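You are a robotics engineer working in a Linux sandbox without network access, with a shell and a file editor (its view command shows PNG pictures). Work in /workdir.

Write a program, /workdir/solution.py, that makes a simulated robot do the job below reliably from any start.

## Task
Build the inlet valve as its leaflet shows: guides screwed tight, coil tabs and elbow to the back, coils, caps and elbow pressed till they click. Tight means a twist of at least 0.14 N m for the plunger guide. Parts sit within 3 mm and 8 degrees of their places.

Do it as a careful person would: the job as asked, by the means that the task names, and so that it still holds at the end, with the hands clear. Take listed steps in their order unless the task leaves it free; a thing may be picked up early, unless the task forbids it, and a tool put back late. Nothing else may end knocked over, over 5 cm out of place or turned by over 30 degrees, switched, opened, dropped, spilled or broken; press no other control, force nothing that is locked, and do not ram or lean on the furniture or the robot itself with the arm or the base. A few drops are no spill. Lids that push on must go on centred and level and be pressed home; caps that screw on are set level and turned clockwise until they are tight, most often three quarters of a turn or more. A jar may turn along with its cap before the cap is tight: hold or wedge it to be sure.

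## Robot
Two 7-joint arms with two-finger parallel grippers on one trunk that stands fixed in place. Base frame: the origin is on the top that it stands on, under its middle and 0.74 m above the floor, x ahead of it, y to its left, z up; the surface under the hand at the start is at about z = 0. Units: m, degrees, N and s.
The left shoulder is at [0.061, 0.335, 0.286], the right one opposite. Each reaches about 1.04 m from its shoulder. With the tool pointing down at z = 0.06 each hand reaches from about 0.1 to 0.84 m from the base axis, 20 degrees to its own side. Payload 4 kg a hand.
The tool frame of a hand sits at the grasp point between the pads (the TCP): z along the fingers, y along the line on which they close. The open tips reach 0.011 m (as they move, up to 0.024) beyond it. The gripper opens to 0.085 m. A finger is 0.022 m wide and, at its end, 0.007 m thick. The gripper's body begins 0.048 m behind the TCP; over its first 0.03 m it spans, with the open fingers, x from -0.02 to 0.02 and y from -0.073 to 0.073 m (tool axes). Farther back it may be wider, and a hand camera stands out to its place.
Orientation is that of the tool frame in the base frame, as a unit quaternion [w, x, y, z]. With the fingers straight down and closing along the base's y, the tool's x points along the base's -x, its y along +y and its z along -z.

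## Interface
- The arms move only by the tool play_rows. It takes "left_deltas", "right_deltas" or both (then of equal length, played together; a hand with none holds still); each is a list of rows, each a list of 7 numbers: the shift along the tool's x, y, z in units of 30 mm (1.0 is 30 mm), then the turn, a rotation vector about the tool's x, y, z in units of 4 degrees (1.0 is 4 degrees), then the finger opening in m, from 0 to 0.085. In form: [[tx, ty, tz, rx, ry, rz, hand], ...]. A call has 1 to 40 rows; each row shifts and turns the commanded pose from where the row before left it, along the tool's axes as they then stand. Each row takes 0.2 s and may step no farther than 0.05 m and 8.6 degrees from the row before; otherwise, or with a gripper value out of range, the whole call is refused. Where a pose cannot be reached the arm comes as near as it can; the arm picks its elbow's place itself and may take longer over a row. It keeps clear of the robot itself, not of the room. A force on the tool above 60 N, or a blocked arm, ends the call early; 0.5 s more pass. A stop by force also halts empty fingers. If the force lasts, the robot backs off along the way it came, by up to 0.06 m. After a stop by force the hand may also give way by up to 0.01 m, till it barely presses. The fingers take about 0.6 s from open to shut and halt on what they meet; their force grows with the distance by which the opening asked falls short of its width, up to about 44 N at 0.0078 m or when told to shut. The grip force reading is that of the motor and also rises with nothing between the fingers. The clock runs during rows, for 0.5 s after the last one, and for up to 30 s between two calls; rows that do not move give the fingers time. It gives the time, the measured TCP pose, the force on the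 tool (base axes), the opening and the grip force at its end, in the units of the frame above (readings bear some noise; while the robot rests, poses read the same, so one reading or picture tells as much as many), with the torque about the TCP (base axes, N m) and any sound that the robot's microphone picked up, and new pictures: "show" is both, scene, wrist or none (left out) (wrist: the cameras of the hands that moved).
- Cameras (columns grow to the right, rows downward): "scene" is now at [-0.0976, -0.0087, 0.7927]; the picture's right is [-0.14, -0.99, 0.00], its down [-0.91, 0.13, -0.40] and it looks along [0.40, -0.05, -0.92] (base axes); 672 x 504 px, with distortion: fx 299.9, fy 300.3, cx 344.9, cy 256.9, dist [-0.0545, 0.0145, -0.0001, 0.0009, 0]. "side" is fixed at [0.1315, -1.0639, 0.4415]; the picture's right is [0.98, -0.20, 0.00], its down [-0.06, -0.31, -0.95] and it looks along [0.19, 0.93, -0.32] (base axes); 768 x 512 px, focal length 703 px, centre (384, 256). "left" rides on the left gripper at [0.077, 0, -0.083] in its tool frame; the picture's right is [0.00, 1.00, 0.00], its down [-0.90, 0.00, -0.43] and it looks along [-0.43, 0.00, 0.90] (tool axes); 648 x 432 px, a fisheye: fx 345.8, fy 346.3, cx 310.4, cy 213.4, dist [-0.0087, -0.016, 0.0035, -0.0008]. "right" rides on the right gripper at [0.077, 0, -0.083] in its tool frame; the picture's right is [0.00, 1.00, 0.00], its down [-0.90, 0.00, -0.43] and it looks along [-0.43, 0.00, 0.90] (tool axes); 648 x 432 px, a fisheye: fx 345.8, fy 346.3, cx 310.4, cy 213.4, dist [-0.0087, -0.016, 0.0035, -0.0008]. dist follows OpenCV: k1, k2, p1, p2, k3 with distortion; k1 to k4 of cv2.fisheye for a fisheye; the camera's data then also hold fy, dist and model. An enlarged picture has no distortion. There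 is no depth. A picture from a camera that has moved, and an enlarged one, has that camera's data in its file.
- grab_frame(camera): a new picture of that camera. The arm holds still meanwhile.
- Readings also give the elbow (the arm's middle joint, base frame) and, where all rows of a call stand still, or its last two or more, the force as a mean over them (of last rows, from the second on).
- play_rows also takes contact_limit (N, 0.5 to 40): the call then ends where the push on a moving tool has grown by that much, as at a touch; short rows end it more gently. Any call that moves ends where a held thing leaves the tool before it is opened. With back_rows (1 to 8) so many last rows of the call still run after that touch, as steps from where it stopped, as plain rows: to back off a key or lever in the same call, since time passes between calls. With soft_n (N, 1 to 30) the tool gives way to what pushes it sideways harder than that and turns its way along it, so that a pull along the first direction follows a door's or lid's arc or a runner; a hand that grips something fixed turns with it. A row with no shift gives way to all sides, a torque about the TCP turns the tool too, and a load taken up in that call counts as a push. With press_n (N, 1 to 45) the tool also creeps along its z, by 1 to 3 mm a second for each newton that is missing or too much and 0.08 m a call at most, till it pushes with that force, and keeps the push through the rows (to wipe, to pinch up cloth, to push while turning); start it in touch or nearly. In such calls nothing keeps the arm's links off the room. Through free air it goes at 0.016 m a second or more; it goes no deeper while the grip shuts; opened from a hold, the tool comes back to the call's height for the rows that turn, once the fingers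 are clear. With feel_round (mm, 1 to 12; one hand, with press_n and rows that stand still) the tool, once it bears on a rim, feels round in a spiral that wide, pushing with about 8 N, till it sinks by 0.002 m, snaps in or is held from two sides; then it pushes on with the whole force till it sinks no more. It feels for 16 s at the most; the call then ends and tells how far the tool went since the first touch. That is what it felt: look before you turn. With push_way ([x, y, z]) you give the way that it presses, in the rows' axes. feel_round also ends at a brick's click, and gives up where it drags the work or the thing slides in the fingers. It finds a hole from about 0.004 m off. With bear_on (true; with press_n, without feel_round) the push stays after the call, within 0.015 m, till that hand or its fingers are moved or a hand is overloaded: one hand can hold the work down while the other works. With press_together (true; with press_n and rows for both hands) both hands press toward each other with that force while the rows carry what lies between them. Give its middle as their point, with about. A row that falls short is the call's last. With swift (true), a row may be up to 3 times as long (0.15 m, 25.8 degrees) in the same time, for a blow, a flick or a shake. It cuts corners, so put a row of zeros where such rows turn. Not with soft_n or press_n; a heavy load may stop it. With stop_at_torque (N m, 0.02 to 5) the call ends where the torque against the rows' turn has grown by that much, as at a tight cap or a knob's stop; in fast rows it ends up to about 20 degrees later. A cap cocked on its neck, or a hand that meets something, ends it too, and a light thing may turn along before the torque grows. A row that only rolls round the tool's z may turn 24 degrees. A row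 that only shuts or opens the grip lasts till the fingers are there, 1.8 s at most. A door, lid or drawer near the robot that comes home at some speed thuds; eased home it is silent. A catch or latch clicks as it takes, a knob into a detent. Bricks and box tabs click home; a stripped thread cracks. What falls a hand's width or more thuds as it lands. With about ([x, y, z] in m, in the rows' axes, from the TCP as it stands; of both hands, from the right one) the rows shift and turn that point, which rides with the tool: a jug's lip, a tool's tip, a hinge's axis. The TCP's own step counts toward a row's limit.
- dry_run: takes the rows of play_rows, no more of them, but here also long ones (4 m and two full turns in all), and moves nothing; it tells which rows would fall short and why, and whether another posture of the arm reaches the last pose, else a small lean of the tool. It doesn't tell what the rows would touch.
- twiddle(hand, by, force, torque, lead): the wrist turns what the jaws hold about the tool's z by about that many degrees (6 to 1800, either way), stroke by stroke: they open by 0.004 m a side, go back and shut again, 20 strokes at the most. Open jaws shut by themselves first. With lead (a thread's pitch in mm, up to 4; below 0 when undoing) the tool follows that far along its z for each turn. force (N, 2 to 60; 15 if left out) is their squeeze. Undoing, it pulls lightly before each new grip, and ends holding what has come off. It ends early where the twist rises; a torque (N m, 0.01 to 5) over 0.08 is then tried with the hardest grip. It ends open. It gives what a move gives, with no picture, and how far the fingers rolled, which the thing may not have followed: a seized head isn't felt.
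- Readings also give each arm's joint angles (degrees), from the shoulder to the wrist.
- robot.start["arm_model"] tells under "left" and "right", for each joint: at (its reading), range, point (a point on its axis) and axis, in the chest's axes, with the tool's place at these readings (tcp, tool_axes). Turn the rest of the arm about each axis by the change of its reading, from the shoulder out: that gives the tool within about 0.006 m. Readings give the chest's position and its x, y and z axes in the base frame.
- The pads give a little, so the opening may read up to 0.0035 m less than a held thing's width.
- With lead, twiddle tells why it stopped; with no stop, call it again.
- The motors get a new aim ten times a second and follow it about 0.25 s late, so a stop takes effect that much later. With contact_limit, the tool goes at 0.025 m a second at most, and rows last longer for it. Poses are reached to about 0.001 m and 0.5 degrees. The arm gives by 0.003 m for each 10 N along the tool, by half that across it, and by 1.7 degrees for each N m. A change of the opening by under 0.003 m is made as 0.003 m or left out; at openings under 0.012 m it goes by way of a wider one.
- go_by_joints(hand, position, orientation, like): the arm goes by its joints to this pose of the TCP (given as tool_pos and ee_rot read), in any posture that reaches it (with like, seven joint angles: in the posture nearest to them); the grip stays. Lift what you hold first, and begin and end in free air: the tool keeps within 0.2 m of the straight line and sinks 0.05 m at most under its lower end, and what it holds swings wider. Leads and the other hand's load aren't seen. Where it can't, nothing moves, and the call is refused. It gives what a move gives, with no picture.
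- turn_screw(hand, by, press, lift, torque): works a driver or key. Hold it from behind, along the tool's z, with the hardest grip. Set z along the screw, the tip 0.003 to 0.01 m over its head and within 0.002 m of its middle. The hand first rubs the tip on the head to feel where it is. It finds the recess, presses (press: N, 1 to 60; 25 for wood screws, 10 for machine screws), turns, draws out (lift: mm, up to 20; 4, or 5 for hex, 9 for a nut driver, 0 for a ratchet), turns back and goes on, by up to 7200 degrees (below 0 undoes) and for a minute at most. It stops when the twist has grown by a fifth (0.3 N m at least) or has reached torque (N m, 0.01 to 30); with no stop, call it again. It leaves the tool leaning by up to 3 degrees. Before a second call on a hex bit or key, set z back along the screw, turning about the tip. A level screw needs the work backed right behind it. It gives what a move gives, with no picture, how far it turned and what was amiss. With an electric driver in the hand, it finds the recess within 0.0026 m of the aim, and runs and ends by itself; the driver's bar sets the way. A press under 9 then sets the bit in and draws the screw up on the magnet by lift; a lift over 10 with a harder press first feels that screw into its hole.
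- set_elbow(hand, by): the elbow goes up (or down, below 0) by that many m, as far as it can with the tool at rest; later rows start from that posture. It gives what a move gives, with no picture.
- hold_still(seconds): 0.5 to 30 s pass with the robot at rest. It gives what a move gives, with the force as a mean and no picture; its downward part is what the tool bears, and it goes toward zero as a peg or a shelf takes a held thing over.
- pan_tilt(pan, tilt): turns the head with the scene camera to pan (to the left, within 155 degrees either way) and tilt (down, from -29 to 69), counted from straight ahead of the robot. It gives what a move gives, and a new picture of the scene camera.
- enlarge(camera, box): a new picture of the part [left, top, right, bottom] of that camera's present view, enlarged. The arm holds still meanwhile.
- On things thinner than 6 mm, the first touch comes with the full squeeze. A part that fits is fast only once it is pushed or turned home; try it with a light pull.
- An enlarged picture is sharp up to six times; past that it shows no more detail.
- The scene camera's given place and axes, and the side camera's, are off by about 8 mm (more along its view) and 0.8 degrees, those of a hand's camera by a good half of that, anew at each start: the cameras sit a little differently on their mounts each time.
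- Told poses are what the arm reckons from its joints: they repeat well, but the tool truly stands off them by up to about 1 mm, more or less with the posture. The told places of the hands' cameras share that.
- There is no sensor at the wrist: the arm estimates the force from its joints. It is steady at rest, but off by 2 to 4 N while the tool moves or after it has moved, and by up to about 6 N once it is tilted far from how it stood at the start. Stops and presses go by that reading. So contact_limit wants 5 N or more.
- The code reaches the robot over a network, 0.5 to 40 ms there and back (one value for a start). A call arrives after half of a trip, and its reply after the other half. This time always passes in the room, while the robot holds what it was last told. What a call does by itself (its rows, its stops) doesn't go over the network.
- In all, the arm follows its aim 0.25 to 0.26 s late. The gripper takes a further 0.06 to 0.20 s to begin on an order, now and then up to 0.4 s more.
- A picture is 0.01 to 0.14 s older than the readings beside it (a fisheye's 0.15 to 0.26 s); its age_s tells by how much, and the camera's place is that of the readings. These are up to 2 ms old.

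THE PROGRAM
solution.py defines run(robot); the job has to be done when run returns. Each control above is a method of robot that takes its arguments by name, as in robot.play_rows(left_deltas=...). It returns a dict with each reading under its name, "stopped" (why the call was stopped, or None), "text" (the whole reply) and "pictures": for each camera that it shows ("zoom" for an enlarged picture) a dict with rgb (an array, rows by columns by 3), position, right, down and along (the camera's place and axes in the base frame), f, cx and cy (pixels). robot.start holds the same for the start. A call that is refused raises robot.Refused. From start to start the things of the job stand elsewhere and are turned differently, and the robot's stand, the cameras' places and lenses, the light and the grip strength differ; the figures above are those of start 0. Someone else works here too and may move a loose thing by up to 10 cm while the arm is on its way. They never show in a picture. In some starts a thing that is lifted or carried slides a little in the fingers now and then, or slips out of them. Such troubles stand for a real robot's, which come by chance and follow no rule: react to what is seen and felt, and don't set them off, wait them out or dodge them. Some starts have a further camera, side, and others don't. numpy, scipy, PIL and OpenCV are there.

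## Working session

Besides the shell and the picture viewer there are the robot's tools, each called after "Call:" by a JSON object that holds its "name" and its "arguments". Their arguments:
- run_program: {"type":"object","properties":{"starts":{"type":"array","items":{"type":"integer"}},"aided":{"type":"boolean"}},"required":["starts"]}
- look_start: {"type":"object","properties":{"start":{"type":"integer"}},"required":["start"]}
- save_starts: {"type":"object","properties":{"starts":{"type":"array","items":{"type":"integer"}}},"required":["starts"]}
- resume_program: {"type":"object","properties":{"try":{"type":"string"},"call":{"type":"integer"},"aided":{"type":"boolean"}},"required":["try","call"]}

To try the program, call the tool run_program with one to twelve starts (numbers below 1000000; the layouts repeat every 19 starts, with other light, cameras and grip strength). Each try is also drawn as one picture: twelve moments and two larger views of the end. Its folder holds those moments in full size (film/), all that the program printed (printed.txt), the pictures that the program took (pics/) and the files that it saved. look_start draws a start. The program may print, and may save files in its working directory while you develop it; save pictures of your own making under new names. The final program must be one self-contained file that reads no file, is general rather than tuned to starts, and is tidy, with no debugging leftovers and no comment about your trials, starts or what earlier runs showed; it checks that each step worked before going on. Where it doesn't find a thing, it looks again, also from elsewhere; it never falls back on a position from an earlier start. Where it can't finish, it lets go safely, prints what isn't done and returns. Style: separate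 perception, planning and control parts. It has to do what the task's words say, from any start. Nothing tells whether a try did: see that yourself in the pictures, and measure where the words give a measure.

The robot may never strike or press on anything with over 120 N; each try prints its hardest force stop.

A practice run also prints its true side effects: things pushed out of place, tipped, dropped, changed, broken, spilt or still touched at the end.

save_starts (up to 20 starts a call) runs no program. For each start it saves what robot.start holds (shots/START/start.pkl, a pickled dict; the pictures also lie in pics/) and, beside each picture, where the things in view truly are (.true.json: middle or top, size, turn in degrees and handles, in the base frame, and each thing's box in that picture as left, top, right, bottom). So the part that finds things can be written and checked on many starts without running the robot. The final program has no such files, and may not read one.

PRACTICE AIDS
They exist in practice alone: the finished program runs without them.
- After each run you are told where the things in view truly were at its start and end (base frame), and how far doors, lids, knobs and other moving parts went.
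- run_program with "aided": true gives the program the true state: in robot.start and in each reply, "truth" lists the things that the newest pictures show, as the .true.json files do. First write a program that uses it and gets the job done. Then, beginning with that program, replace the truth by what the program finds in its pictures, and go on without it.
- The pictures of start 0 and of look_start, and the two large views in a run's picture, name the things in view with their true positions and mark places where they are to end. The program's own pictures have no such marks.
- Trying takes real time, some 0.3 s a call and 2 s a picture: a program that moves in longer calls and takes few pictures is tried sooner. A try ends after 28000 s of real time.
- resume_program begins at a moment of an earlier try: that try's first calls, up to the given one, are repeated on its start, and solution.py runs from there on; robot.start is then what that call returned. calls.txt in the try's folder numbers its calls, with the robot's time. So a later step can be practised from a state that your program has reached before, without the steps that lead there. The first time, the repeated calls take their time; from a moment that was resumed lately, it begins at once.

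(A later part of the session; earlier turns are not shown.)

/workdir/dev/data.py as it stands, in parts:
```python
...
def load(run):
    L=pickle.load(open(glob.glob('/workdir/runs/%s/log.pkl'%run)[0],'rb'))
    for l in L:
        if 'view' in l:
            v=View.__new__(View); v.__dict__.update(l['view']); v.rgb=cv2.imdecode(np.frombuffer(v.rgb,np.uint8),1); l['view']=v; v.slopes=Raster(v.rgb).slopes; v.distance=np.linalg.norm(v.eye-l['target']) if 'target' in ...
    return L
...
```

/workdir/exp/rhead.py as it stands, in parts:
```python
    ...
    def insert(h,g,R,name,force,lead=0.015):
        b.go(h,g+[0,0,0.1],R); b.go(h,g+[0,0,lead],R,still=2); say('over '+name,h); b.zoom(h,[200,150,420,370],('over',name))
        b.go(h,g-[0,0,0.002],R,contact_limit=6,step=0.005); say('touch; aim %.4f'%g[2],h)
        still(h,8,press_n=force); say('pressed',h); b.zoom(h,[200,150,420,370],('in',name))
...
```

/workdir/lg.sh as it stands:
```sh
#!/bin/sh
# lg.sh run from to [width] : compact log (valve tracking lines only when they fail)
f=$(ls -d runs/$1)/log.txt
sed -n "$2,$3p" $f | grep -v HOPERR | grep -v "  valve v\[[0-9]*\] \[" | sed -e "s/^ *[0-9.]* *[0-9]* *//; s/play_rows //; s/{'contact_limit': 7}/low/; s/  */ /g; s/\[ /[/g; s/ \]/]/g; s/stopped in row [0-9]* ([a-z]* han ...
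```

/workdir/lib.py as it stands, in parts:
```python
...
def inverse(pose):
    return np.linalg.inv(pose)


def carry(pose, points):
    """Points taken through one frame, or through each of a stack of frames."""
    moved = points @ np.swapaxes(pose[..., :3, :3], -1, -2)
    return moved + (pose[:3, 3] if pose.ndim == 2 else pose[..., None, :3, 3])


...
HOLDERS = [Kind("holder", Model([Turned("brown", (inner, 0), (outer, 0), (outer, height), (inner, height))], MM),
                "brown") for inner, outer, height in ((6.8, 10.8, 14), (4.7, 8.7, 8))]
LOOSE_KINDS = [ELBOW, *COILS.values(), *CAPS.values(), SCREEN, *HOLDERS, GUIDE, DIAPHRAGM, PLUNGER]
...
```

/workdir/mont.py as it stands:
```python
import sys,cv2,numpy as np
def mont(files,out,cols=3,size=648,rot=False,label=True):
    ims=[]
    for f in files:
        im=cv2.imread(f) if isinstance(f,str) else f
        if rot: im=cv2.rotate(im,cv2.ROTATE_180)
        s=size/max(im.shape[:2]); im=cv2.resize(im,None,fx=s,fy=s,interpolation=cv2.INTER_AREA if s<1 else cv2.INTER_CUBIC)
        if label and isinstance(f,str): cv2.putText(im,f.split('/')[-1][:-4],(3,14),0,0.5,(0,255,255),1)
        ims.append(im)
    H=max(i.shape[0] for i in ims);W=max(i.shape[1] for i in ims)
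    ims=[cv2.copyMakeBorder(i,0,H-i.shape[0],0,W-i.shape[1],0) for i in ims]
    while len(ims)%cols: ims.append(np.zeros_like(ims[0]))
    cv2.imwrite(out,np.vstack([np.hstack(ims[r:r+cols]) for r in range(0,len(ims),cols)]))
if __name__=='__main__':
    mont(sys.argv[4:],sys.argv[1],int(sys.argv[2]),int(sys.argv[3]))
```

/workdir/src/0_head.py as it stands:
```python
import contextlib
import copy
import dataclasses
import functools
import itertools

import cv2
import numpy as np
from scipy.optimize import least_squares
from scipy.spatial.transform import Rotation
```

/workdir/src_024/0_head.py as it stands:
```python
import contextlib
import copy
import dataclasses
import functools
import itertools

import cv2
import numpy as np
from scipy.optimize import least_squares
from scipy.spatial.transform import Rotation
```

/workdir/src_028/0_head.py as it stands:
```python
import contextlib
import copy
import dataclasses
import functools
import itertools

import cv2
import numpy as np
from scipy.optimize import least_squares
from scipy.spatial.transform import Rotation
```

View /workdir/pics/a.png

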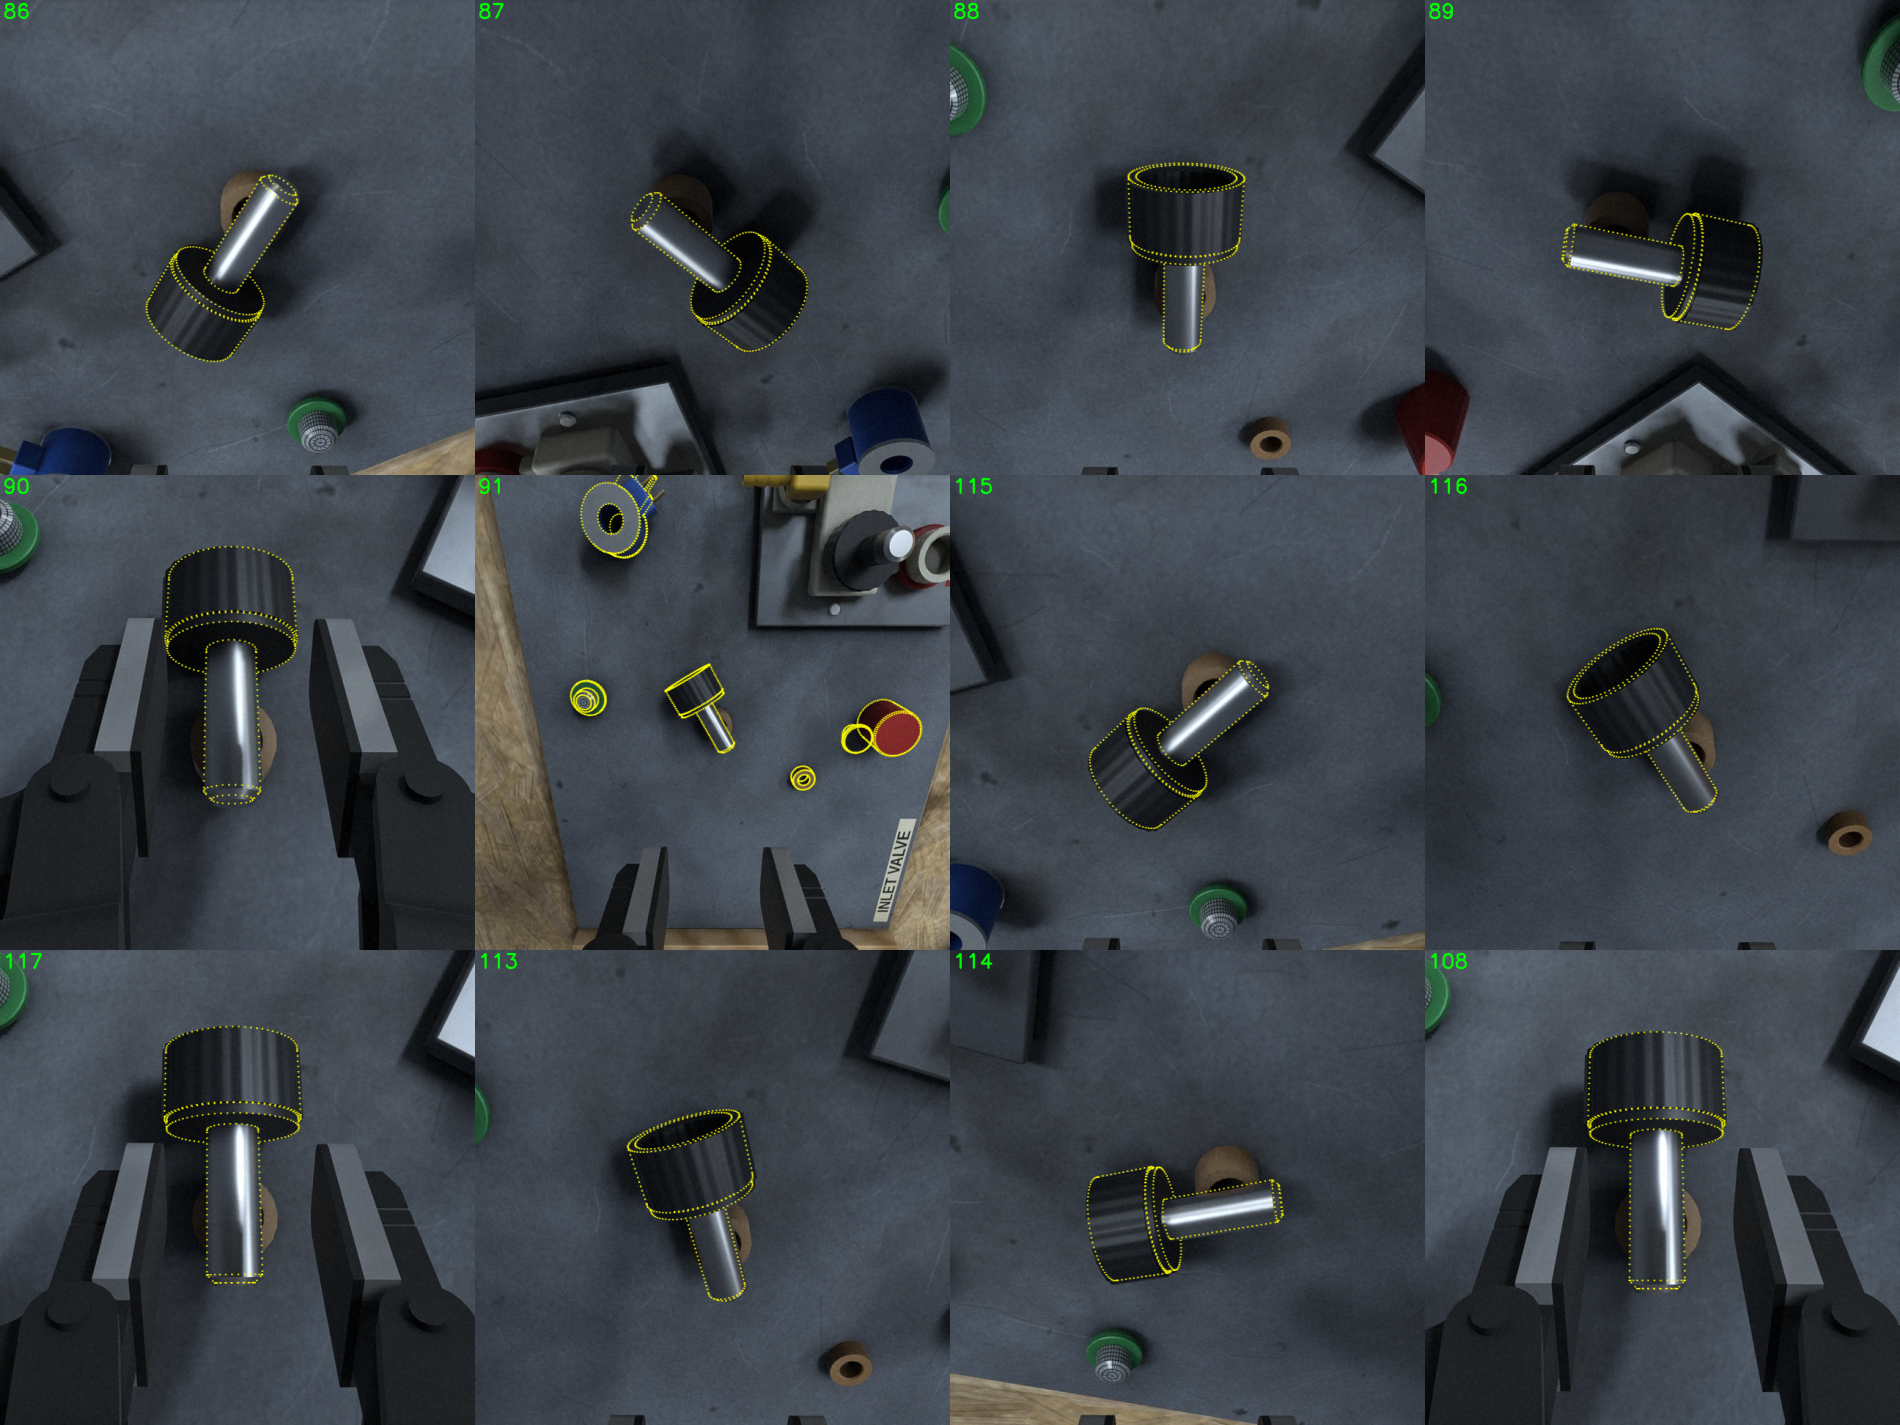

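```bash
cd /workdir; cat > /tmp/t3.py <<'E'
import sys; sys.path.insert(0,'dev')
from data import *
import collections
res=collections.defaultdict(list)
for d in sorted(glob.glob('runs/02[4-8]*')):
    try: L=pickle.load(open(d+'/log.pkl','rb'))
    except Exception: continue
    if len(L)<30 or 'fits' not in L[-1]: continue
    st=int(d.split('start')[1]); B=L[-1]['board']
    tb=[t for l in L for t in l['truth'] or [] if 'board' in t['name']]
    P=[(k,carry(inverse(B),p[:3,3])) for l in L for k,p in l['fits'] if LOOSE_KINDS[k] in HOLDERS]
    out=[]
    while P:
        k,p=P[0]; near=[q for kk,q in P if np.linalg.norm(q-p)<.012]; ks=[kk for kk,q in P if np.linalg.norm(q-p)<.012]
        if len(near)>=3: out.append((tuple(int(x) for x in np.round(np.median(near,0)[:2]*1e3)),round(np.mean(ks)-6),len(near)))
        P=[(kk,q) for kk,q in P if np.linalg.norm(q-p)>=.012]
    print('%2d'%(st%19),st,'berr',((B[:2,3]-tb[0]['centre'][:2])*1e3).round() if tb else '',sorted(out))
E
python3 /tmp/t3.py | sort -n; ./lg.sh 028_start112 120 136 170
```

```text
 0 114 berr [-0. -1.] [((-115, -126), 1, 17), ((-50, 185), 1, 20), ((21, 140), 0, 17)]
 0 76 berr [-0. -1.] [((-116, -126), 1, 7), ((-51, 185), 1, 13), ((19, 141), 0, 6)]
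 1 58 berr [2. 0.] [((-117, -127), 1, 6), ((-53, 184), 1, 7), ((17, 140), 0, 3)]
 1 96 berr [ 1. -1.] [((-116, -125), 1, 10), ((-52, 185), 1, 10), ((19, 140), 0, 3)]
 2 59 berr [-1.  1.] [((-117, -126), 1, 4), ((-51, 185), 1, 14), ((20, 140), 0, 11)]
 2 97 berr [ 1. -1.] [((-116, -126), 1, 3), ((-50, 185), 1, 7)]
 3 117 berr [ 0. 12.] [((-115, -136), 1, 7), ((-52, 173), 1, 3), ((20, 128), 0, 4)]
 3 79 berr [1. 2.] [((-116, -126), 1, 7), ((-50, 183), 1, 4), ((20, 138), 0, 5)]
 4 61 berr [ 1. -0.] [((-117, -125), 1, 20), ((-51, 185), 1, 59), ((19, 140), 0, 36)]
 4 99 berr [ 2. -0.] [((-115, -124), 1, 4), ((-51, 186), 1, 7), ((19, 141), 0, 9)]
 5 100 berr [-1.  2.] [((-115, -127), 1, 22), ((-51, 183), 1, 19), ((20, 139), 0, 17)]
 5 119 berr [-0. -1.] [((-115, -124), 1, 19), ((-51, 186), 1, 16), ((20, 141), 0, 16)]
 5 62 berr [1. 1.] [((-117, -125), 1, 40), ((-51, 186), 1, 81), ((18, 141), 0, 33)]
 6 101 berr [0. 1.] [((-116, -125), 1, 6), ((-51, 183), 1, 4), ((18, 139), 0, 4)]
 6 63 berr [1. 2.] [((-116, -125), 1, 7), ((-51, 184), 1, 3)]
 7 83 berr [-0. -1.] [((-116, -125), 1, 11), ((-51, 185), 1, 3)]
 8 84 berr [ 1. -0.] [((-117, -125), 1, 9), ((-50, 186), 1, 7), ((20, 140), 0, 5)]
 9 104 berr [0. 0.] [((-115, -125), 1, 13), ((-50, 185), 1, 20), ((20, 139), 0, 8)]
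 9 66 berr [1. 0.] [((-116, -125), 1, 29), ((-51, 185), 1, 23), ((19, 140), 0, 18)]
10 105 berr [ 1. -1.] [((-117, -124), 1, 5), ((-51, 186), 1, 9), ((20, 142), 0, 10)]
10 67 berr [2. 2.] [((-117, -125), 1, 3), ((-52, 184), 1, 10), ((19, 139), 0, 8)]
11 87 berr [-1.  1.] [((-114, -126), 1, 148), ((-50, 185), 1, 99), ((20, 140), 0, 76)]
12 88 berr [1. 2.] [((-116, -126), 1, 21), ((-51, 184), 1, 9), ((18, 141), 0, 4)]
13 108 berr [ 0. -1.] [((-116, -123), 1, 8), ((-50, 186), 1, 10), ((21, 142), 0, 9)]
14 109 berr [ 1. -1.] [((-115, -124), 1, 5), ((-52, 186), 1, 8), ((19, 142), 0, 7)]
15 110 berr [ 1. -1.] [((-117, -124), 1, 7), ((-52, 187), 1, 7), ((19, 141), 0, 7)]
15 72 berr [-0. -1.] [((-115, -126), 1, 3), ((-49, 185), 1, 6), ((22, 140), 0, 4)]
16 111 berr [ 1. -0.] [((-117, -125), 1, 5), ((-51, 184), 1, 8), ((19, 139), 0, 4)]
17 112 berr [-0. -1.] [((-116, -127), 1, 6), ((-51, 184), 1, 32)]
grip 29.1 -> 29.5 g 0.0 F [0.9 1 -0.6] Tz -0.05 dT 0.00
hoverfit v[59] [-0.1 0.2 0.] 0.63 was 0.49
#276 r low [247 256.8 42.5] F [-0.3 1.6 2.4] Tz 0.23 w 29.5 g 0.1 
lower [-0.1 0.2 0.3 0.2 0.1 0.2]
grip 4.1 -> 13.2 g 40.7 F [-0.2 1.1 2.1] Tz 0.17 dT 0.06
load v[60] [-0.4 0 -0.3] 1 0.63 true-it [-0.1 0.6 0.6] tilt 108/107
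#286 r low [362.9 71.1 52.4] F [-0.9 0.2 1.4] Tz 0.09 w 13.2 g 40.6 STOP 
lower [1.2 -0.3 -11.6 0.3 0.1 -0.1]
!!! SETBACK the guide met something on its way down call 286
#291 r low [361.3 60.4 55.8] F [-0.3 1.5 0.7] Tz -0.02 w 13.2 g 40.8 STOP 
lower [0.8 0.8 -18.8 -0.1 0.1 0.]
grip 29.1 -> 29.3 g 0.2 F [-0.2 0.9 -0.2] Tz 0.03 dT -0.05
=== DO guide (red seat) attempt 1 call 293 MB 426
study v[61, 62] guide@[280.3 -266.8 24.9] tilt 106 hd 150 sup 0.55 sh 0.40
plan right final False lean 31/75 open 29.1/29.1 cost 5.6 goal [401.3 119.4 11.] grip [-20.3 -0.3 44.9] TRUE [282 -266 25.] tilt 106 yaw -83.0
grip 29.1 -> 29.3 g 0.1 F [-0.8 0.4 -1.1] Tz 0.14 dT 0.00
hoverfit v[63] [-0 1 0.] 0.59 was 0.55
```

```bash
cd /workdir; ls; wc -l src/*; cat build.sh lg.sh
```

```text
build.sh
dev
exp
lg.sh
lib.py
lm.py
log.txt
mont.py
pics
pr.sh
runs
shots
solution.py
src
src_024
src_028
start0
    12 src/0_head.py
   357 src/a_geometry.py
   233 src/b_catalogue.py
   162 src/c_views.py
   100 src/d_bench.py
   105 src/d_finding.py
   220 src/d_spotting.py
   164 src/d_studying.py
    92 src/e_kinematics.py
   108 src/f_planning.py
   266 src/f_plans.py
   183 src/g_control.py
   172 src/h_scouting.py
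   207 src/i_handling.py
   123 src/j_job.py
  2504 total
#!/bin/sh
# build.sh            -> solution.py (final form)
# build.sh dev/x.py   -> solution.py with the dev file(s) appended
cd /workdir
cat src/0_head.py src/[a-z]_*.py > lib.py
cat lib.py "$@" > solution.py
python3 -c "import ast;ast.parse(open('solution.py').read())" && wc -l solution.py
#!/bin/sh
# lg.sh run from to [width] : compact log (valve tracking lines only when they fail)
f=$(ls -d runs/$1)/log.txt
sed -n "$2,$3p" $f | grep -v HOPERR | grep -v "  valve v\[[0-9]*\] \[" | sed -e "s/^ *[0-9.]* *[0-9]* *//; s/play_rows //; s/{'contact_limit': 7}/low/; s/  */ /g; s/\[ /[/g; s/ \]/]/g; s/stopped in row [0-9]* ([a-z]* hand): //; s/'//g; s/the force on the tool changed.*//; s/ tilt 0 hd -*0//g; s/\([0-9]\)\. /\1 /g" | cut -c1-${4:-150}
```

```bash
cd /workdir; cat src/0_head.py src/a_geometry.py src/b_catalogue.py
```

```text
import contextlib
import copy
import dataclasses
import functools
import itertools

import cv2
import numpy as np
from scipy.optimize import least_squares
from scipy.spatial.transform import Rotation


# ======================================================================================
# Geometry: rigid frames (4 x 4 matrices, metres) and the solids that models are made of
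# ======================================================================================

MM = 0.001
UP = np.array([0.0, 0.0, 1.0])


def unit(v):
    v = np.asarray(v, float)
    return v / np.maximum(np.linalg.norm(v, axis=-1, keepdims=True), 1e-12)


def frame(rotation=None, position=(0.0, 0.0, 0.0)):
    result = np.eye(4)
    if rotation is not None:
        result[:3, :3] = rotation
    result[:3, 3] = position
    return result


def shift(x=0.0, y=0.0, z=0.0):
    return frame(None, (x, y, z))


def turn(axis, degrees):
    """A turn about 'x', 'y', 'z' or a vector."""
    axis = np.eye(3)["xyz".index(axis)] if isinstance(axis, str) else unit(axis)
    return frame(Rotation.from_rotvec(axis * np.radians(degrees)).as_matrix())


def turns(axis, degrees):
    """A stack of frames, turned about 'x', 'y' or 'z' by each of the angles."""
    angles = np.radians(np.asarray(degrees, float))
    first, second = ("xyz".index(axis) + 1) % 3, ("xyz".index(axis) + 2) % 3
    result = np.tile(np.eye(4), angles.shape + (1, 1))
    result[..., first, first] = result[..., second, second] = np.cos(angles)
    result[..., second, first], result[..., first, second] = np.sin(angles), -np.sin(angles)
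    return result


def shifts(vectors):
    """A stack of frames, shifted by each of the vectors."""
    result = np.tile(np.eye(4), np.shape(vectors)[:-1] + (1, 1))
    result[..., :3, 3] = vectors
    return result


def raised(poses, height):
    return shift(z=height) @ poses


def turn_onto(a, b):
    """The shortest turn that takes direction a to direction b."""
    axis = np.cross(a, b)
    if np.linalg.norm(axis) < 1e-9:
        axis = np.cross(a, (0.3, 0.5, 0.8))
    return turn(axis, angle_between(a, b))


def angle_between(a, b):
    return np.degrees(np.arccos(np.clip(np.sum(unit(a) * unit(b), axis=-1), -1.0, 1.0)))


def wrapped(degrees):
    return (degrees + 180.0) % 360.0 - 180.0


def heading(pose):
    """The direction of a frame's x axis as seen from above, in degrees."""
    return np.degrees(np.arctan2(pose[..., 1, 0], pose[..., 0, 0]))


def uphill(pose):
    """The direction about a frame's own z axis that points most nearly up, in degrees."""
    return np.degrees(np.arctan2(pose[2, 1], pose[2, 0]))


def inverse(pose):
    return np.linalg.inv(pose)


def carry(pose, points):
    """Points taken through one frame, or through each of a stack of frames."""
    moved = points @ np.swapaxes(pose[..., :3, :3], -1, -2)
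    return moved + (pose[:3, 3] if pose.ndim == 2 else pose[..., None, :3, 3])


def small_move(vector):
    """The frame for three shifts and a rotation vector."""
    return frame(Rotation.from_rotvec(vector[3:]).as_matrix(), vector[:3])


def move_between(a, b):
    """The shifts and the rotation vector that lead from frame a to frame b, in a's axes."""
    step = inverse(a) @ b
    return np.concatenate([step[:3, 3], Rotation.from_matrix(step[:3, :3]).as_rotvec()])


def apart(a, b):
    """The distance and the angle in degrees between two frames."""
    move = move_between(a, b)
    return np.linalg.norm(move[:3]), np.degrees(np.linalg.norm(move[3:]))


def between(a, b, share):
    """The frame that lies a share of the straight way from a to b."""
    return a @ small_move(move_between(a, b) * share)


def ramp(value, zero, one):
    """Runs from 0 to 1 as the value goes from the one mark to the other."""
    return np.clip((value - zero) / (one - zero), 0.0, 1.0)


def spaced(low, high, step):
    """The middles of equal cells, none longer than step, between two values."""
    count = max(1, int(np.ceil(abs(high - low) / step)))
    return low + (np.arange(count) + 0.5) * (high - low) / count


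class Turned:
    """A solid of revolution about the z axis.

    The outline is a closed loop of (radius, height) in mm that runs outward along the bottom
    and up the outside. A word among the corners names the paint of the stretches that follow.
    """

    CELL = 0.1 * MM

    def __init__(self, *outline):
        corners, self.paints, paint = [], [], "plain"
        for item in outline:
            if isinstance(item, str):
                paint = item
            else:
                corners.append(item)
                self.paints.append(paint)
        self.corners = np.array(corners, float) * MM
        self.floor = self.corners[:, 1].min() - 2 * MM
        loop = np.vstack([self.corners, self.corners * (-1, 1)]) - (0.0, self.floor)
        middle = int((loop[:, 0].max() + 2 * MM) / self.CELL)
        mask = np.zeros((int((loop[:, 1].max() + 2 * MM) / self.CELL), 2 * middle + 1), np.uint8)
        for half in np.split(loop, 2):
            cv2.fillPoly(mask, [np.rint(half / self.CELL + (middle, 0)).astype(np.int32)], 1)
        field = cv2.distanceTransform(1 - mask, cv2.DIST_L2, 5) - cv2.distanceTransform(mask, cv2.DIST_L2, 5)
        self.field = field[:, middle:] * self.CELL

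    def stretches(self):
        for i, paint in enumerate(self.paints):
            a, b = self.corners[i], self.corners[(i + 1) % len(self.paints)]
            if max(a[0], b[0]) > 0:
                yield a, b, unit((b[1] - a[1], a[0] - b[0])), paint

    def distance(self, points):
        row = (points[..., 2] - self.floor) / self.CELL
        column = np.hypot(points[..., 0], points[..., 1]) / self.CELL
        rows, columns = self.field.shape
        near_row, near_column = np.clip(row, 0, rows - 1), np.minimum(column, columns - 1)
        beyond = np.hypot(row - near_row, column - near_column) * self.CELL
        return self.field[(near_row + 0.5).astype(int), (near_column + 0.5).astype(int)] + beyond

    def lines(self, eye, step):
        """Points, with directions, on the creases and on the outline as seen from the eye."""
        points, directions = [], []
        for radius, height in self.corners[self.corners[:, 0] > 0]:
            around = spaced(0, 2 * np.pi, step / radius)
            c, s = np.cos(around), np.sin(around)
            points.append(np.stack([radius * c, radius * s, np.full_like(c, height)], 1))
            directions.append(np.stack([-s, c, 0 * c], 1))
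        for a, b, normal, _ in self.stretches():
            reach = normal[0] * np.hypot(eye[0], eye[1])
            offset = normal[0] * a[0] + normal[1] * (a[1] - eye[2])
            if normal[0] < 0.1 or abs(offset) >= reach:
                continue
            along = a + spaced(0, 1, step / np.linalg.norm(b - a))[:, None] * (b - a)
            for side in (-1, 1):
                around = np.arctan2(eye[1], eye[0]) + side * np.arccos(offset / reach)
                lift = np.array([[np.cos(around), np.sin(around), 0], [0, 0, 1]])
                points.append(along @ lift)
                directions.append(np.tile(unit((b - a) @ lift), (len(along), 1)))
        return np.vstack(points), np.vstack(directions)

    def lattice(self, step):
        """Points round each of its corners."""
        around = spaced(0, 2 * np.pi, min(step / self.corners[:, 0].max(), 0.4))
        return np.array([(radius * np.cos(a), radius * np.sin(a), z) for radius, z in self.corners for a in around])

    def skin(self, step):
        """Patches of the surface: (points, normals scaled by their area, paint)."""
        for a, b, normal, paint in self.stretches():
            length = np.linalg.norm(b - a)
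            shares = spaced(0, 1, step / length)
            for radius, height in a + shares[:, None] * (b - a):
                around = spaced(0, 2 * np.pi, step / radius) + height / step
                c, s, one = np.cos(around), np.sin(around), np.ones(len(around))
                area = length / len(shares) * 2 * np.pi * radius / len(around)
                points = np.stack([radius * c, radius * s, height * one], 1)
                normals = np.stack([normal[0] * c, normal[0] * s, normal[1] * one], 1)
                yield points, area * normals, paint


class Block:
    """A box between two corners (mm), with its edges rounded by a radius."""

    def __init__(self, low, high, paint="plain", rounding=0.0):
        low, high = np.array(low, float) * MM, np.array(high, float) * MM
        self.middle, self.half = (low + high) / 2, np.abs(high - low) / 2
        self.paint, self.rounding = paint, rounding * MM

    def distance(self, points):
        out = np.abs(points - self.middle) - self.half + self.rounding
        return np.linalg.norm(np.maximum(out, 0), axis=-1) + np.minimum(out.max(-1), 0) - self.rounding

    def lines(self, eye, step):
        points, directions = [np.zeros((0, 3))], [np.zeros((0, 3))]
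        core = self.half - self.rounding
        for axis, first, second in itertools.product(range(3), (-1, 1), (-1, 1)):
            direction, corner = np.eye(3)[axis], np.roll((0, first, second), axis)
            anchor = self.middle + corner * core
            bulge = unit(np.cross(direction, eye - anchor))
            bulge *= 1 if bulge @ corner > 0 else -1
            if np.any(bulge * corner < 0):
                if self.rounding > 1 * MM:
                    continue
                bulge = unit(corner)
            along = spaced(-core[axis], core[axis], step)
            points.append(anchor + self.rounding * bulge + along[:, None] * direction)
            directions.append(np.tile(direction, (len(along), 1)))
        return np.vstack(points), np.vstack(directions)

    def lattice(self, step):
        """Points all over the surface, with its edges and corners among them."""
        ranges = [np.linspace(-1, 1, int(np.ceil(2 * h / step)) + 1) for h in self.half]
        points = np.array(list(itertools.product(*ranges)))
        points = points[np.abs(points).max(1) == 1] * self.half
        core = np.clip(points, self.rounding - self.half, self.half - self.rounding)
        return self.middle + core + self.rounding * unit(points - core)

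    def skin(self, step):
        for axis, side in itertools.product(range(3), (-1, 1)):
            ranges = [spaced(-h, h, step) for h in self.half]
            ranges[axis] = [side * self.half[axis]]
            points = np.array(list(itertools.product(*ranges))) + self.middle
            area = 4 * np.prod(self.half) / self.half[axis] / len(points)
            yield points, np.tile(side * area * np.eye(3)[axis], (len(points), 1)), self.paint


class Placed:
    """A solid moved to another place."""

    def __init__(self, solid, place):
        self.solid, self.place, self.from_owner = solid, place, inverse(place)

    def distance(self, points):
        return self.solid.distance(carry(self.from_owner, points))

    def lines(self, eye, step):
        points, directions = self.solid.lines(carry(self.from_owner, eye), step)
        return carry(self.place, points), directions @ self.place[:3, :3].T

    def lattice(self, step):
        return carry(self.place, self.solid.lattice(step))

    def skin(self, step):
        for points, normals, paint in self.solid.skin(step):
            yield carry(self.place, points), normals @ self.place[:3, :3].T, paint


class Cloud:
    """Points in small clusters, each with a ball round it."""

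    def __init__(self, points):
        groups = [points]
        while len(groups[0]) > 32:
            groups = [half for group in groups
                      for half in np.array_split(group[np.argsort(group[:, np.ptp(group, axis=0).argmax()])], 2)]
        self.points = np.array([np.resize(group, groups[0].shape) for group in groups])
        self.middles = (self.points.min(1) + self.points.max(1)) / 2
        self.radii = np.linalg.norm(self.points - self.middles[:, None], axis=-1).max(1)

    def lowest(self, poses):
        return (poses[..., 2, :3] @ self.points.reshape(-1, 3).T).min(-1) + poses[..., 2, 3]

    def clearance(self, poses, obstacles, enough=15 * MM):
        """For each pose of the cloud, its least distance from any (model, pose), up to what is enough."""
        gaps = np.full(len(poses), enough)
        for model, pose in obstacles:
            local = inverse(pose) @ poses
            middles = carry(local, self.middles)
            which, cluster = np.nonzero(np.linalg.norm(middles - model.bounds[0], axis=-1) - self.radii
                                        < model.bounds[1] + enough)
            for solid in model.solids if len(which) else ():
                near = solid.distance(middles[which, cluster]) - self.radii[cluster] < gaps[which] + 2 * MM
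                points = carry(local[which[near]], self.points[cluster[near]])
                np.minimum.at(gaps, which[near], solid.distance(points).min(1))
        return gaps


class Model:
    """A rigid thing made of solids."""

    def __init__(self, solids, step=1.5 * MM, floor=None):
        self.solids, self.step = [*solids, floor] if floor else solids, step
        self.floor = floor      # one more solid, on which other things may lie

    def lattices(self):
        return [solid.lattice(max(self.step, 20 * MM)) for solid in self.solids if solid is not self.floor]

    def bounds(self):
        """The middle and the radius of a ball round the whole of it."""
        points = self.skin(2 * self.step)[0]
        middle = (points.min(0) + points.max(0)) / 2
        return middle, np.linalg.norm(points - middle, axis=1).max() + self.step

    def distance(self, points):
        return np.min([solid.distance(points) for solid in self.solids], axis=0)

    def lowest(self, pose):
        return carry(pose, np.vstack(self.lattices))[:, 2].min()

    def hides(self, points, eye):
        """Whether this thing stands between each point and the eye (both in its own frame)."""
        middle, radius = self.bounds
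        rays = unit(eye - points)
        nearest = np.sum((middle - points) * rays, axis=1)
        depth = np.sqrt(np.maximum(radius ** 2 - np.sum((middle - points) ** 2, axis=1) + nearest ** 2, 0))
        travelled = np.maximum(nearest - depth, 0.6 * MM)
        end = np.minimum(nearest + depth, np.linalg.norm(eye - points, axis=1))
        hidden = np.zeros(len(points), bool)
        going = np.flatnonzero(travelled < end)
        for _ in range(40):
            if not len(going):
                break
            gap = self.distance(points[going] + travelled[going, None] * rays[going])
            hidden[going] = gap < -0.2 * MM
            travelled[going] += np.maximum(gap, 0.7 * MM)
            going = going[~hidden[going] & (travelled[going] < end[going])]
        return hidden

    def lines(self, eye):
        """The points of its edges that can be seen from the eye, with their directions."""
        found = [solid.lines(eye, self.step) for solid in self.solids]
        points, directions = (np.vstack(column) for column in zip(*found))
        seen = ~self.hides(points, eye)
        return points[seen], directions[seen]

    @functools.lru_cache(maxsize=None)
    def skin(self, step):
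        """Points, area-scaled normals and paints of the outer surface."""
        patches = [patch for solid in self.solids for patch in solid.skin(step)]
        points, normals = (np.vstack([patch[i] for patch in patches]) for i in (0, 1))
        paints = np.concatenate([[patch[2]] * len(patch[0]) for patch in patches])
        outside = self.distance(points + 0.4 * MM * unit(normals)) > 0.1 * MM
        return points[outside], normals[outside], paints[outside]


# ======================================================================================
# Catalogue: the shapes of the parts, the valve, the board and the hand (sizes in mm)
# ======================================================================================

@dataclasses.dataclass(eq=False)
class Hold:
    """Where the pads may pinch a part: between them lie the contact points, in its own frame."""

    width: float
    contacts: np.ndarray
    closing: tuple = None       # the line on which they close; None for any across the z axis


def along_axis(width, low, high):
    return Hold(width * MM, np.outer(spaced(low, high, 1.0), UP) * MM)


def across_faces(width, middle, radius, closing):
    ring = [(radius * np.cos(a), radius * np.sin(a), 0) for a in spaced(0, 2 * np.pi, 0.5)]
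    return Hold(width * MM, (carry(turn_onto(UP, closing), np.array(ring)) + middle) * MM, closing)


@dataclasses.dataclass(eq=False)
class Kind:
    """A sort of thing. Its own z axis points up when it sits in the valve."""

    name: str
    model: Model
    colour: str                 # the paint that gives it away in a picture
    rests: tuple = ((0, 0),)    # how it may lie, handiest first: (tilt about y, after a spin about z)
    holds: tuple = ()
    round: bool = True          # whether a spin about z leaves it as it was
    height: float = 0.0
    delicate: bool = False
    reversible: bool = False    # whether its two ends are alike
    righting: float = 0.0       # the tilt from which it falls back upright by itself
    press_opening: float = 0.0  # the opening at which both finger tips bear on its top
    side_width: float = 0.0     # how wide it is along y, if it has to face a certain way
    unsteady: float = 0.0       # what it costs to stand it up on the board
    least_share: float = 0.0    # how much of it has to show to tell it from a shadow
    smooth: bool = False        # whether its bare flank is needed to tell it from print

    @property
    def flip(self):
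        return shift(z=self.height) @ turn("y", 180)


def coil_kind(colour):
    pins = [Block((23, y - 0.4, 16.4), (32, y + 0.4, 22.6)) for y in (-4.5, 4.5)]
    body = Turned("steel", (8.3, 0), (16, 0), (16, 2), colour, (15.7, 2.01), "steel", (15.7, 30), (16, 30.01),
                  (16, 32), "shade", (6.9, 32), "steel", (6.9, 1.4))
    model = Model([body, Block((12, -8.8, 12), (23.3, 8.8, 27.1), colour, 0.7), *pins])
    rests = [(0, 0), *itertools.product((90, 45, 135), (-65, 65)), (45, 0), (45, 180), (90, 180), (180, 0)]
    return Kind(f"{colour} coil", model, colour, tuple(rests), (along_axis(32, 0, 32),), False, 32 * MM,
                press_opening=18 * MM, side_width=32 * MM)


def cap_kind(colour):
    model = Model([Turned(colour, (13.7, 0), (16.25, 0), (16.25, 32), (15.4, 33), (0, 33), (0, 31), (13.7, 31))])
    rests = ((0, 0), (90, 0), (25, 0), (155, 0), (180, 0))
    return Kind(f"{colour} cap", model, colour, rests, (along_axis(32.5, 0, 32),), height=33 * MM)


def elbow_kind():
    barbs = [corner for z in (14.95, 20.7, 26.45) for corner in ((5.4, z), (6.3, z + 0.01))]
    model = Model([Block((-9, -9, 12), (9, 9, 34), "yellow", 2.7),
                   Turned("yellow", (0, 0), (4.7, 0), (6, 1.3), (6, 13), (0, 13)),
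                   Placed(Turned("yellow", (0, 8), (5.4, 8), *barbs, (5.4, 32.2), (0, 32.2)),
                          shift(z=25 * MM) @ turn("y", 90))])
    holds = (across_faces(41.2, (11.6, 0, 25), 4, (1, 0, 0)), across_faces(18, (0, 0, 27), 4, (0, 1, 0)),
             across_faces(34, (0, 0, 17), 3.5, (0, 0, 1)))
    rests = ((90, 90), (90, -90), (90, 180), (180, 0), (35, 0))
    return Kind("elbow", model, "yellow", rests, holds, False, 34 * MM, side_width=18 * MM)


ELBOW = elbow_kind()
DIAPHRAGM = Kind(
    "diaphragm",
    Model([Turned("black", (0, 0), (10.05, 0), (10.85, 0.8), (10.85, 3), "white", (6.9, 3), (6.9, 15), (5.3, 15),
                  "shade", (4.2, 13.9), (4.2, 7), (0, 7))], MM),
    "black", ((0, 0), (108, 0), (25, 0), (47, 0), (75, 0), (180, 0)), (along_axis(13.8, 4, 15),),
    height=15 * MM, delicate=True, righting=35, least_share=0.3)
PLUNGER = Kind(
    "plunger", Model([Turned("steel", (0, 0), (3, 0), (4, 1), (4, 29), (3, 30), (0, 30))], MM),
    "steel", ((0, 0), (90, 0)), (along_axis(8, 1, 29),), height=30 * MM, reversible=True, unsteady=4, smooth=True)
GUIDE = Kind(
    "guide",
    Model([Turned("black", (15.1, 0), (17.4, 0), (17.4, 18.7), (16.8, 18.71), (16.8, 21.2), "steel", (6.55, 21.2),
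                  (6.55, 56.2), (4.75, 58), "black", (0, 58), (0, 19), (15.1, 19))]),
    "black", ((0, 0), (106, 0), (25, 0), (85, 0), (126, 0)),
    (along_axis(13.1, 23, 56), along_axis(35.4, 0, 19)), height=58 * MM)
SCREEN = Kind(
    "screen",
    Model([Turned("green", (0, 0), (7.8, 0), (9, 1.2), (9, 6), (12.3, 6), (12.3, 8.6), "steel", (7.5, 8.6),
                  (7.4, 18), (5.1, 20), (0, 20))], MM),
    "green", ((0, 0), (60, 0), (30, 0), (118, 0), (180, 0)), (along_axis(15, 9.5, 18),),
    height=20 * MM, delicate=True, righting=20)
COILS = {colour: coil_kind(colour) for colour in ("red", "blue")}
CAPS = {colour: cap_kind(colour) for colour in ("red", "blue")}
HOLDERS = [Kind("holder", Model([Turned("brown", (inner, 0), (outer, 0), (outer, height), (inner, height))], MM),
                "brown") for inner, outer, height in ((6.8, 10.8, 14), (4.7, 8.7, 8))]

LOOSE_KINDS = [ELBOW, *COILS.values(), *CAPS.values(), SCREEN, *HOLDERS, GUIDE, DIAPHRAGM, PLUNGER]

# The valve's frame: on the board under its middle, x to the back, y to the hot side.
SIDES = {"red": 34, "blue": -34}
SEAT_X, INLET_X, OUTLET_X = 16, -32, 48
PLATE_HALF, PLATE_TOP = np.array([65, 71]) * MM, 14 * MM
THREAD_PITCH = 1.5 * MM
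TIGHT = 0.14                    # N m


def valve_kind():
    def at(x, y, *outline):
        return Placed(Turned(*outline), shift(x * MM, y * MM))

    def socket(foot, top, outer, inner, floor, chamfer):
        return ("white", (0, foot), (outer, foot), (outer, top), (inner + chamfer, top), "shade",
                (inner, top - chamfer), (inner, floor), (0, floor))

    solids = [Block((-3, -54, 14), (35, 54, 33), "white", 2.5), Block((33, -11, 14), (60, 11, 23), "white", 1.5),
              at(OUTLET_X, 0, *socket(22, 37, 10.55, 6.15, 23, 1.2))]
    for colour, y in SIDES.items():
        solids += [at(SEAT_X, y, *socket(32, 46, 14.1, 11.4, 40.4, 1)),
                   at(INLET_X, y, *socket(23, 41, 13.25, 9.25, 27, 1)),
                   at(INLET_X, y, colour, (0, 14), (16.45, 14), (16.45, 24), (0, 24)),
                   at(SEAT_X, np.sign(y) * 62, (0, 14), (3.8, 14), (3.8, 15.2), (3, 16), (0, 16)),
                   Block((-18, y - 7.8, 14), (-1, y + 7.8, 23.8), "white", 1.5),
                   Block((-62.3, y - 15, 14), (-51.5, y + 15, 14.3), colour)]
    return Kind("valve", Model(solids, 2 * MM, Block((-65, -71, 0), (65, 71, 14))), "red", round=False)


VALVE = valve_kind()

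# The board's frame: on the table under its middle. The leaflet stands behind it.
BOARD_TOP, RAIL_WIDTH = 11 * MM, 12 * MM
BOARD_HALF = np.array([160, 370]) * MM
BOARD = Model([Block((-160, 358, 0), (160, 370, 33)), Block((-160, -370, 0), (160, -358, 33))], 4 * MM,
              Block((-160, -370, 0), (160, 370, 11)))
ROOM = Model([Block((168, -900, 0), (600, 900, 120)), Block((215, -900, 0), (600, 900, 280)),
              Block((370, -900, 0), (600, 900, 900)), Block((-500, 690, 0), (600, 900, 900))], 0.1,
             Block((-500, -900, -200), (600, 900, 0)))

# What each arm has to keep off, in the base frame: the head's pole, both arms' feet, the other arm at rest.
OUTWARD = {"left": 1, "right": -1}
FEET = Model([Block((-50, -50, -20), (85, 50, 60), rounding=10), Block((-50, -40, 0), (40, 40, 900), rounding=30),
              *(Block((12, y - 48, -50), (108, y + 48, 340), rounding=47) for y in (-330, 330))], 0.05)
ROBOT = {side: Model([*FEET.solids, Block((-60, -50, 0), (50, 50, 900), rounding=40),
                      Block((0, -sign * 270, -50), (120, -sign * 390, 360), rounding=59),
                      Block((-8, -sign * 262, 200), (133, -sign * 408, 780), rounding=68),
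                      Block((240, -sign * 360, 445), (460, -sign * 580, 900), rounding=70)], 0.05)
         for side, sign in OUTWARD.items()}


@dataclasses.dataclass(eq=False)
class Step:
    """One part of the leaflet: where the part ends in the valve, and how it gets there."""

    kind: Kind
    where: str
    home: np.ndarray
    clear: float                # how far above its home it is free of all that it goes over or into
    entry: float                # how far above its home the close fit begins
    proud: float                # how far above its home it may stay when it is only set in
    lean: float                 # how far the hand may lean from upright to set it in
    fastening: str              # None, "click" or "screw"

    def __str__(self):
        return f"{self.kind.name} ({self.where})"


def leaflet():
    def step(kind, where, place, heights, lean, fastening=None):
        return Step(kind, where, shifts(np.array(place) * MM), *np.array(heights) * MM, lean, fastening)

    def pair(kinds, where, x, z, *rest):
        return [step(kinds[colour] if isinstance(kinds, dict) else kinds, f"{colour} {where}", (x, y, z), *rest)
                for colour, y in SIDES.items()]

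    return [step(ELBOW, "outlet", (OUTLET_X, 0, 25), (12, 12, 7), 65, "click"),
            *pair(DIAPHRAGM, "seat", SEAT_X, 40.4, (6, 6, 1.5), 85),
            *pair(PLUNGER, "seat", SEAT_X, 47.4, (8, 8, 1.5), 70),
            *pair(GUIDE, "seat", SEAT_X, 37.8, (40, 21, 6.5), 0, "screw"),
            *pair(COILS, "seat", SEAT_X, 59.2, (37, 37, 6), 0, "click"),
            *pair(SCREEN, "inlet", INLET_X, 34.3, (7, 7, 1.5), 85),
            *pair(CAPS, "inlet", INLET_X, 24.2, (30, 19, 7), 0, "click")]


LEAFLET = leaflet()


def covered(step, fitted):
    """Whether the part of a later step sits over that of this one."""
    return any(other.where == step.where for other in LEAFLET[LEAFLET.index(step) + 1:] if other in fitted)


@functools.lru_cache(maxsize=None)
def valve_with(steps):
    """The valve with the parts of these steps at home in it."""
    bare = [solid for solid in VALVE.model.solids if solid is not VALVE.model.floor]
    parts = [Placed(solid, step.home) for step in steps for solid in step.kind.model.solids]
    return dataclasses.replace(VALVE, model=Model(bare + parts, VALVE.model.step, VALVE.model.floor))


# The hand, in its tool frame.
PAD_HALF_WIDTH = 11 * MM
FULL_OPENING = 85 * MM
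ARM_GIVE = 0.3 * MM             # for each newton along the tool
TOOL_DOWN = frame(np.diag([-1.0, 1.0, -1.0]))
CAMERA_ON_TOOL = frame(np.array([[0, -0.9026, -0.4305], [1, 0, 0], [0, -0.4305, 0.9026]]), (0.077, 0, -0.083))


def tip_reach(opening):
    """How far the finger tips lie beyond the tool's point."""
    return np.interp(opening / MM, (0, 14, 24, 36, 45, 56, 85), (23.6, 24, 23.6, 22.5, 21.5, 19.5, 11)) * MM


@functools.lru_cache(maxsize=None)
def hand_shape(opening_mm):
    """The fingers as a model, and points all over the hand and the wrist."""
    gap, tip = opening_mm / 2, tip_reach(opening_mm * MM) / MM
    fingers = [(Block((-x, side * inner, low), (x, side * outer, high)), step) for side in (-1, 1)
               for x, inner, outer, low, high, step in (
                   (11, gap, gap + 7, tip - 6, tip, 3), (11, gap, gap + 13, tip - 38, tip - 6, 5),
                   (19, max(gap - 8, 1), gap + 28, tip - 58, tip - 38, 8))]
    reach = max(gap + 28, 64)
    body = [(Block((-20, -reach, -85), (20, reach, tip - 58)), 13), (Block((-55, -18, -118), (-20, 18, -82)), 15),
            (Block((62, -15, -115), (98, 15, -81)), 12), (Block((35, -47, -163), (80, 47, -140)), 24),
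            (Block((-38, -38, -220), (38, 38, -85)), 26), (Block((-48, -48, -355), (48, 48, -220)), 34)]
    points = np.vstack([block.lattice(step * MM) for block, step in fingers + body])
    return Model([block for block, _ in fingers]), points
```

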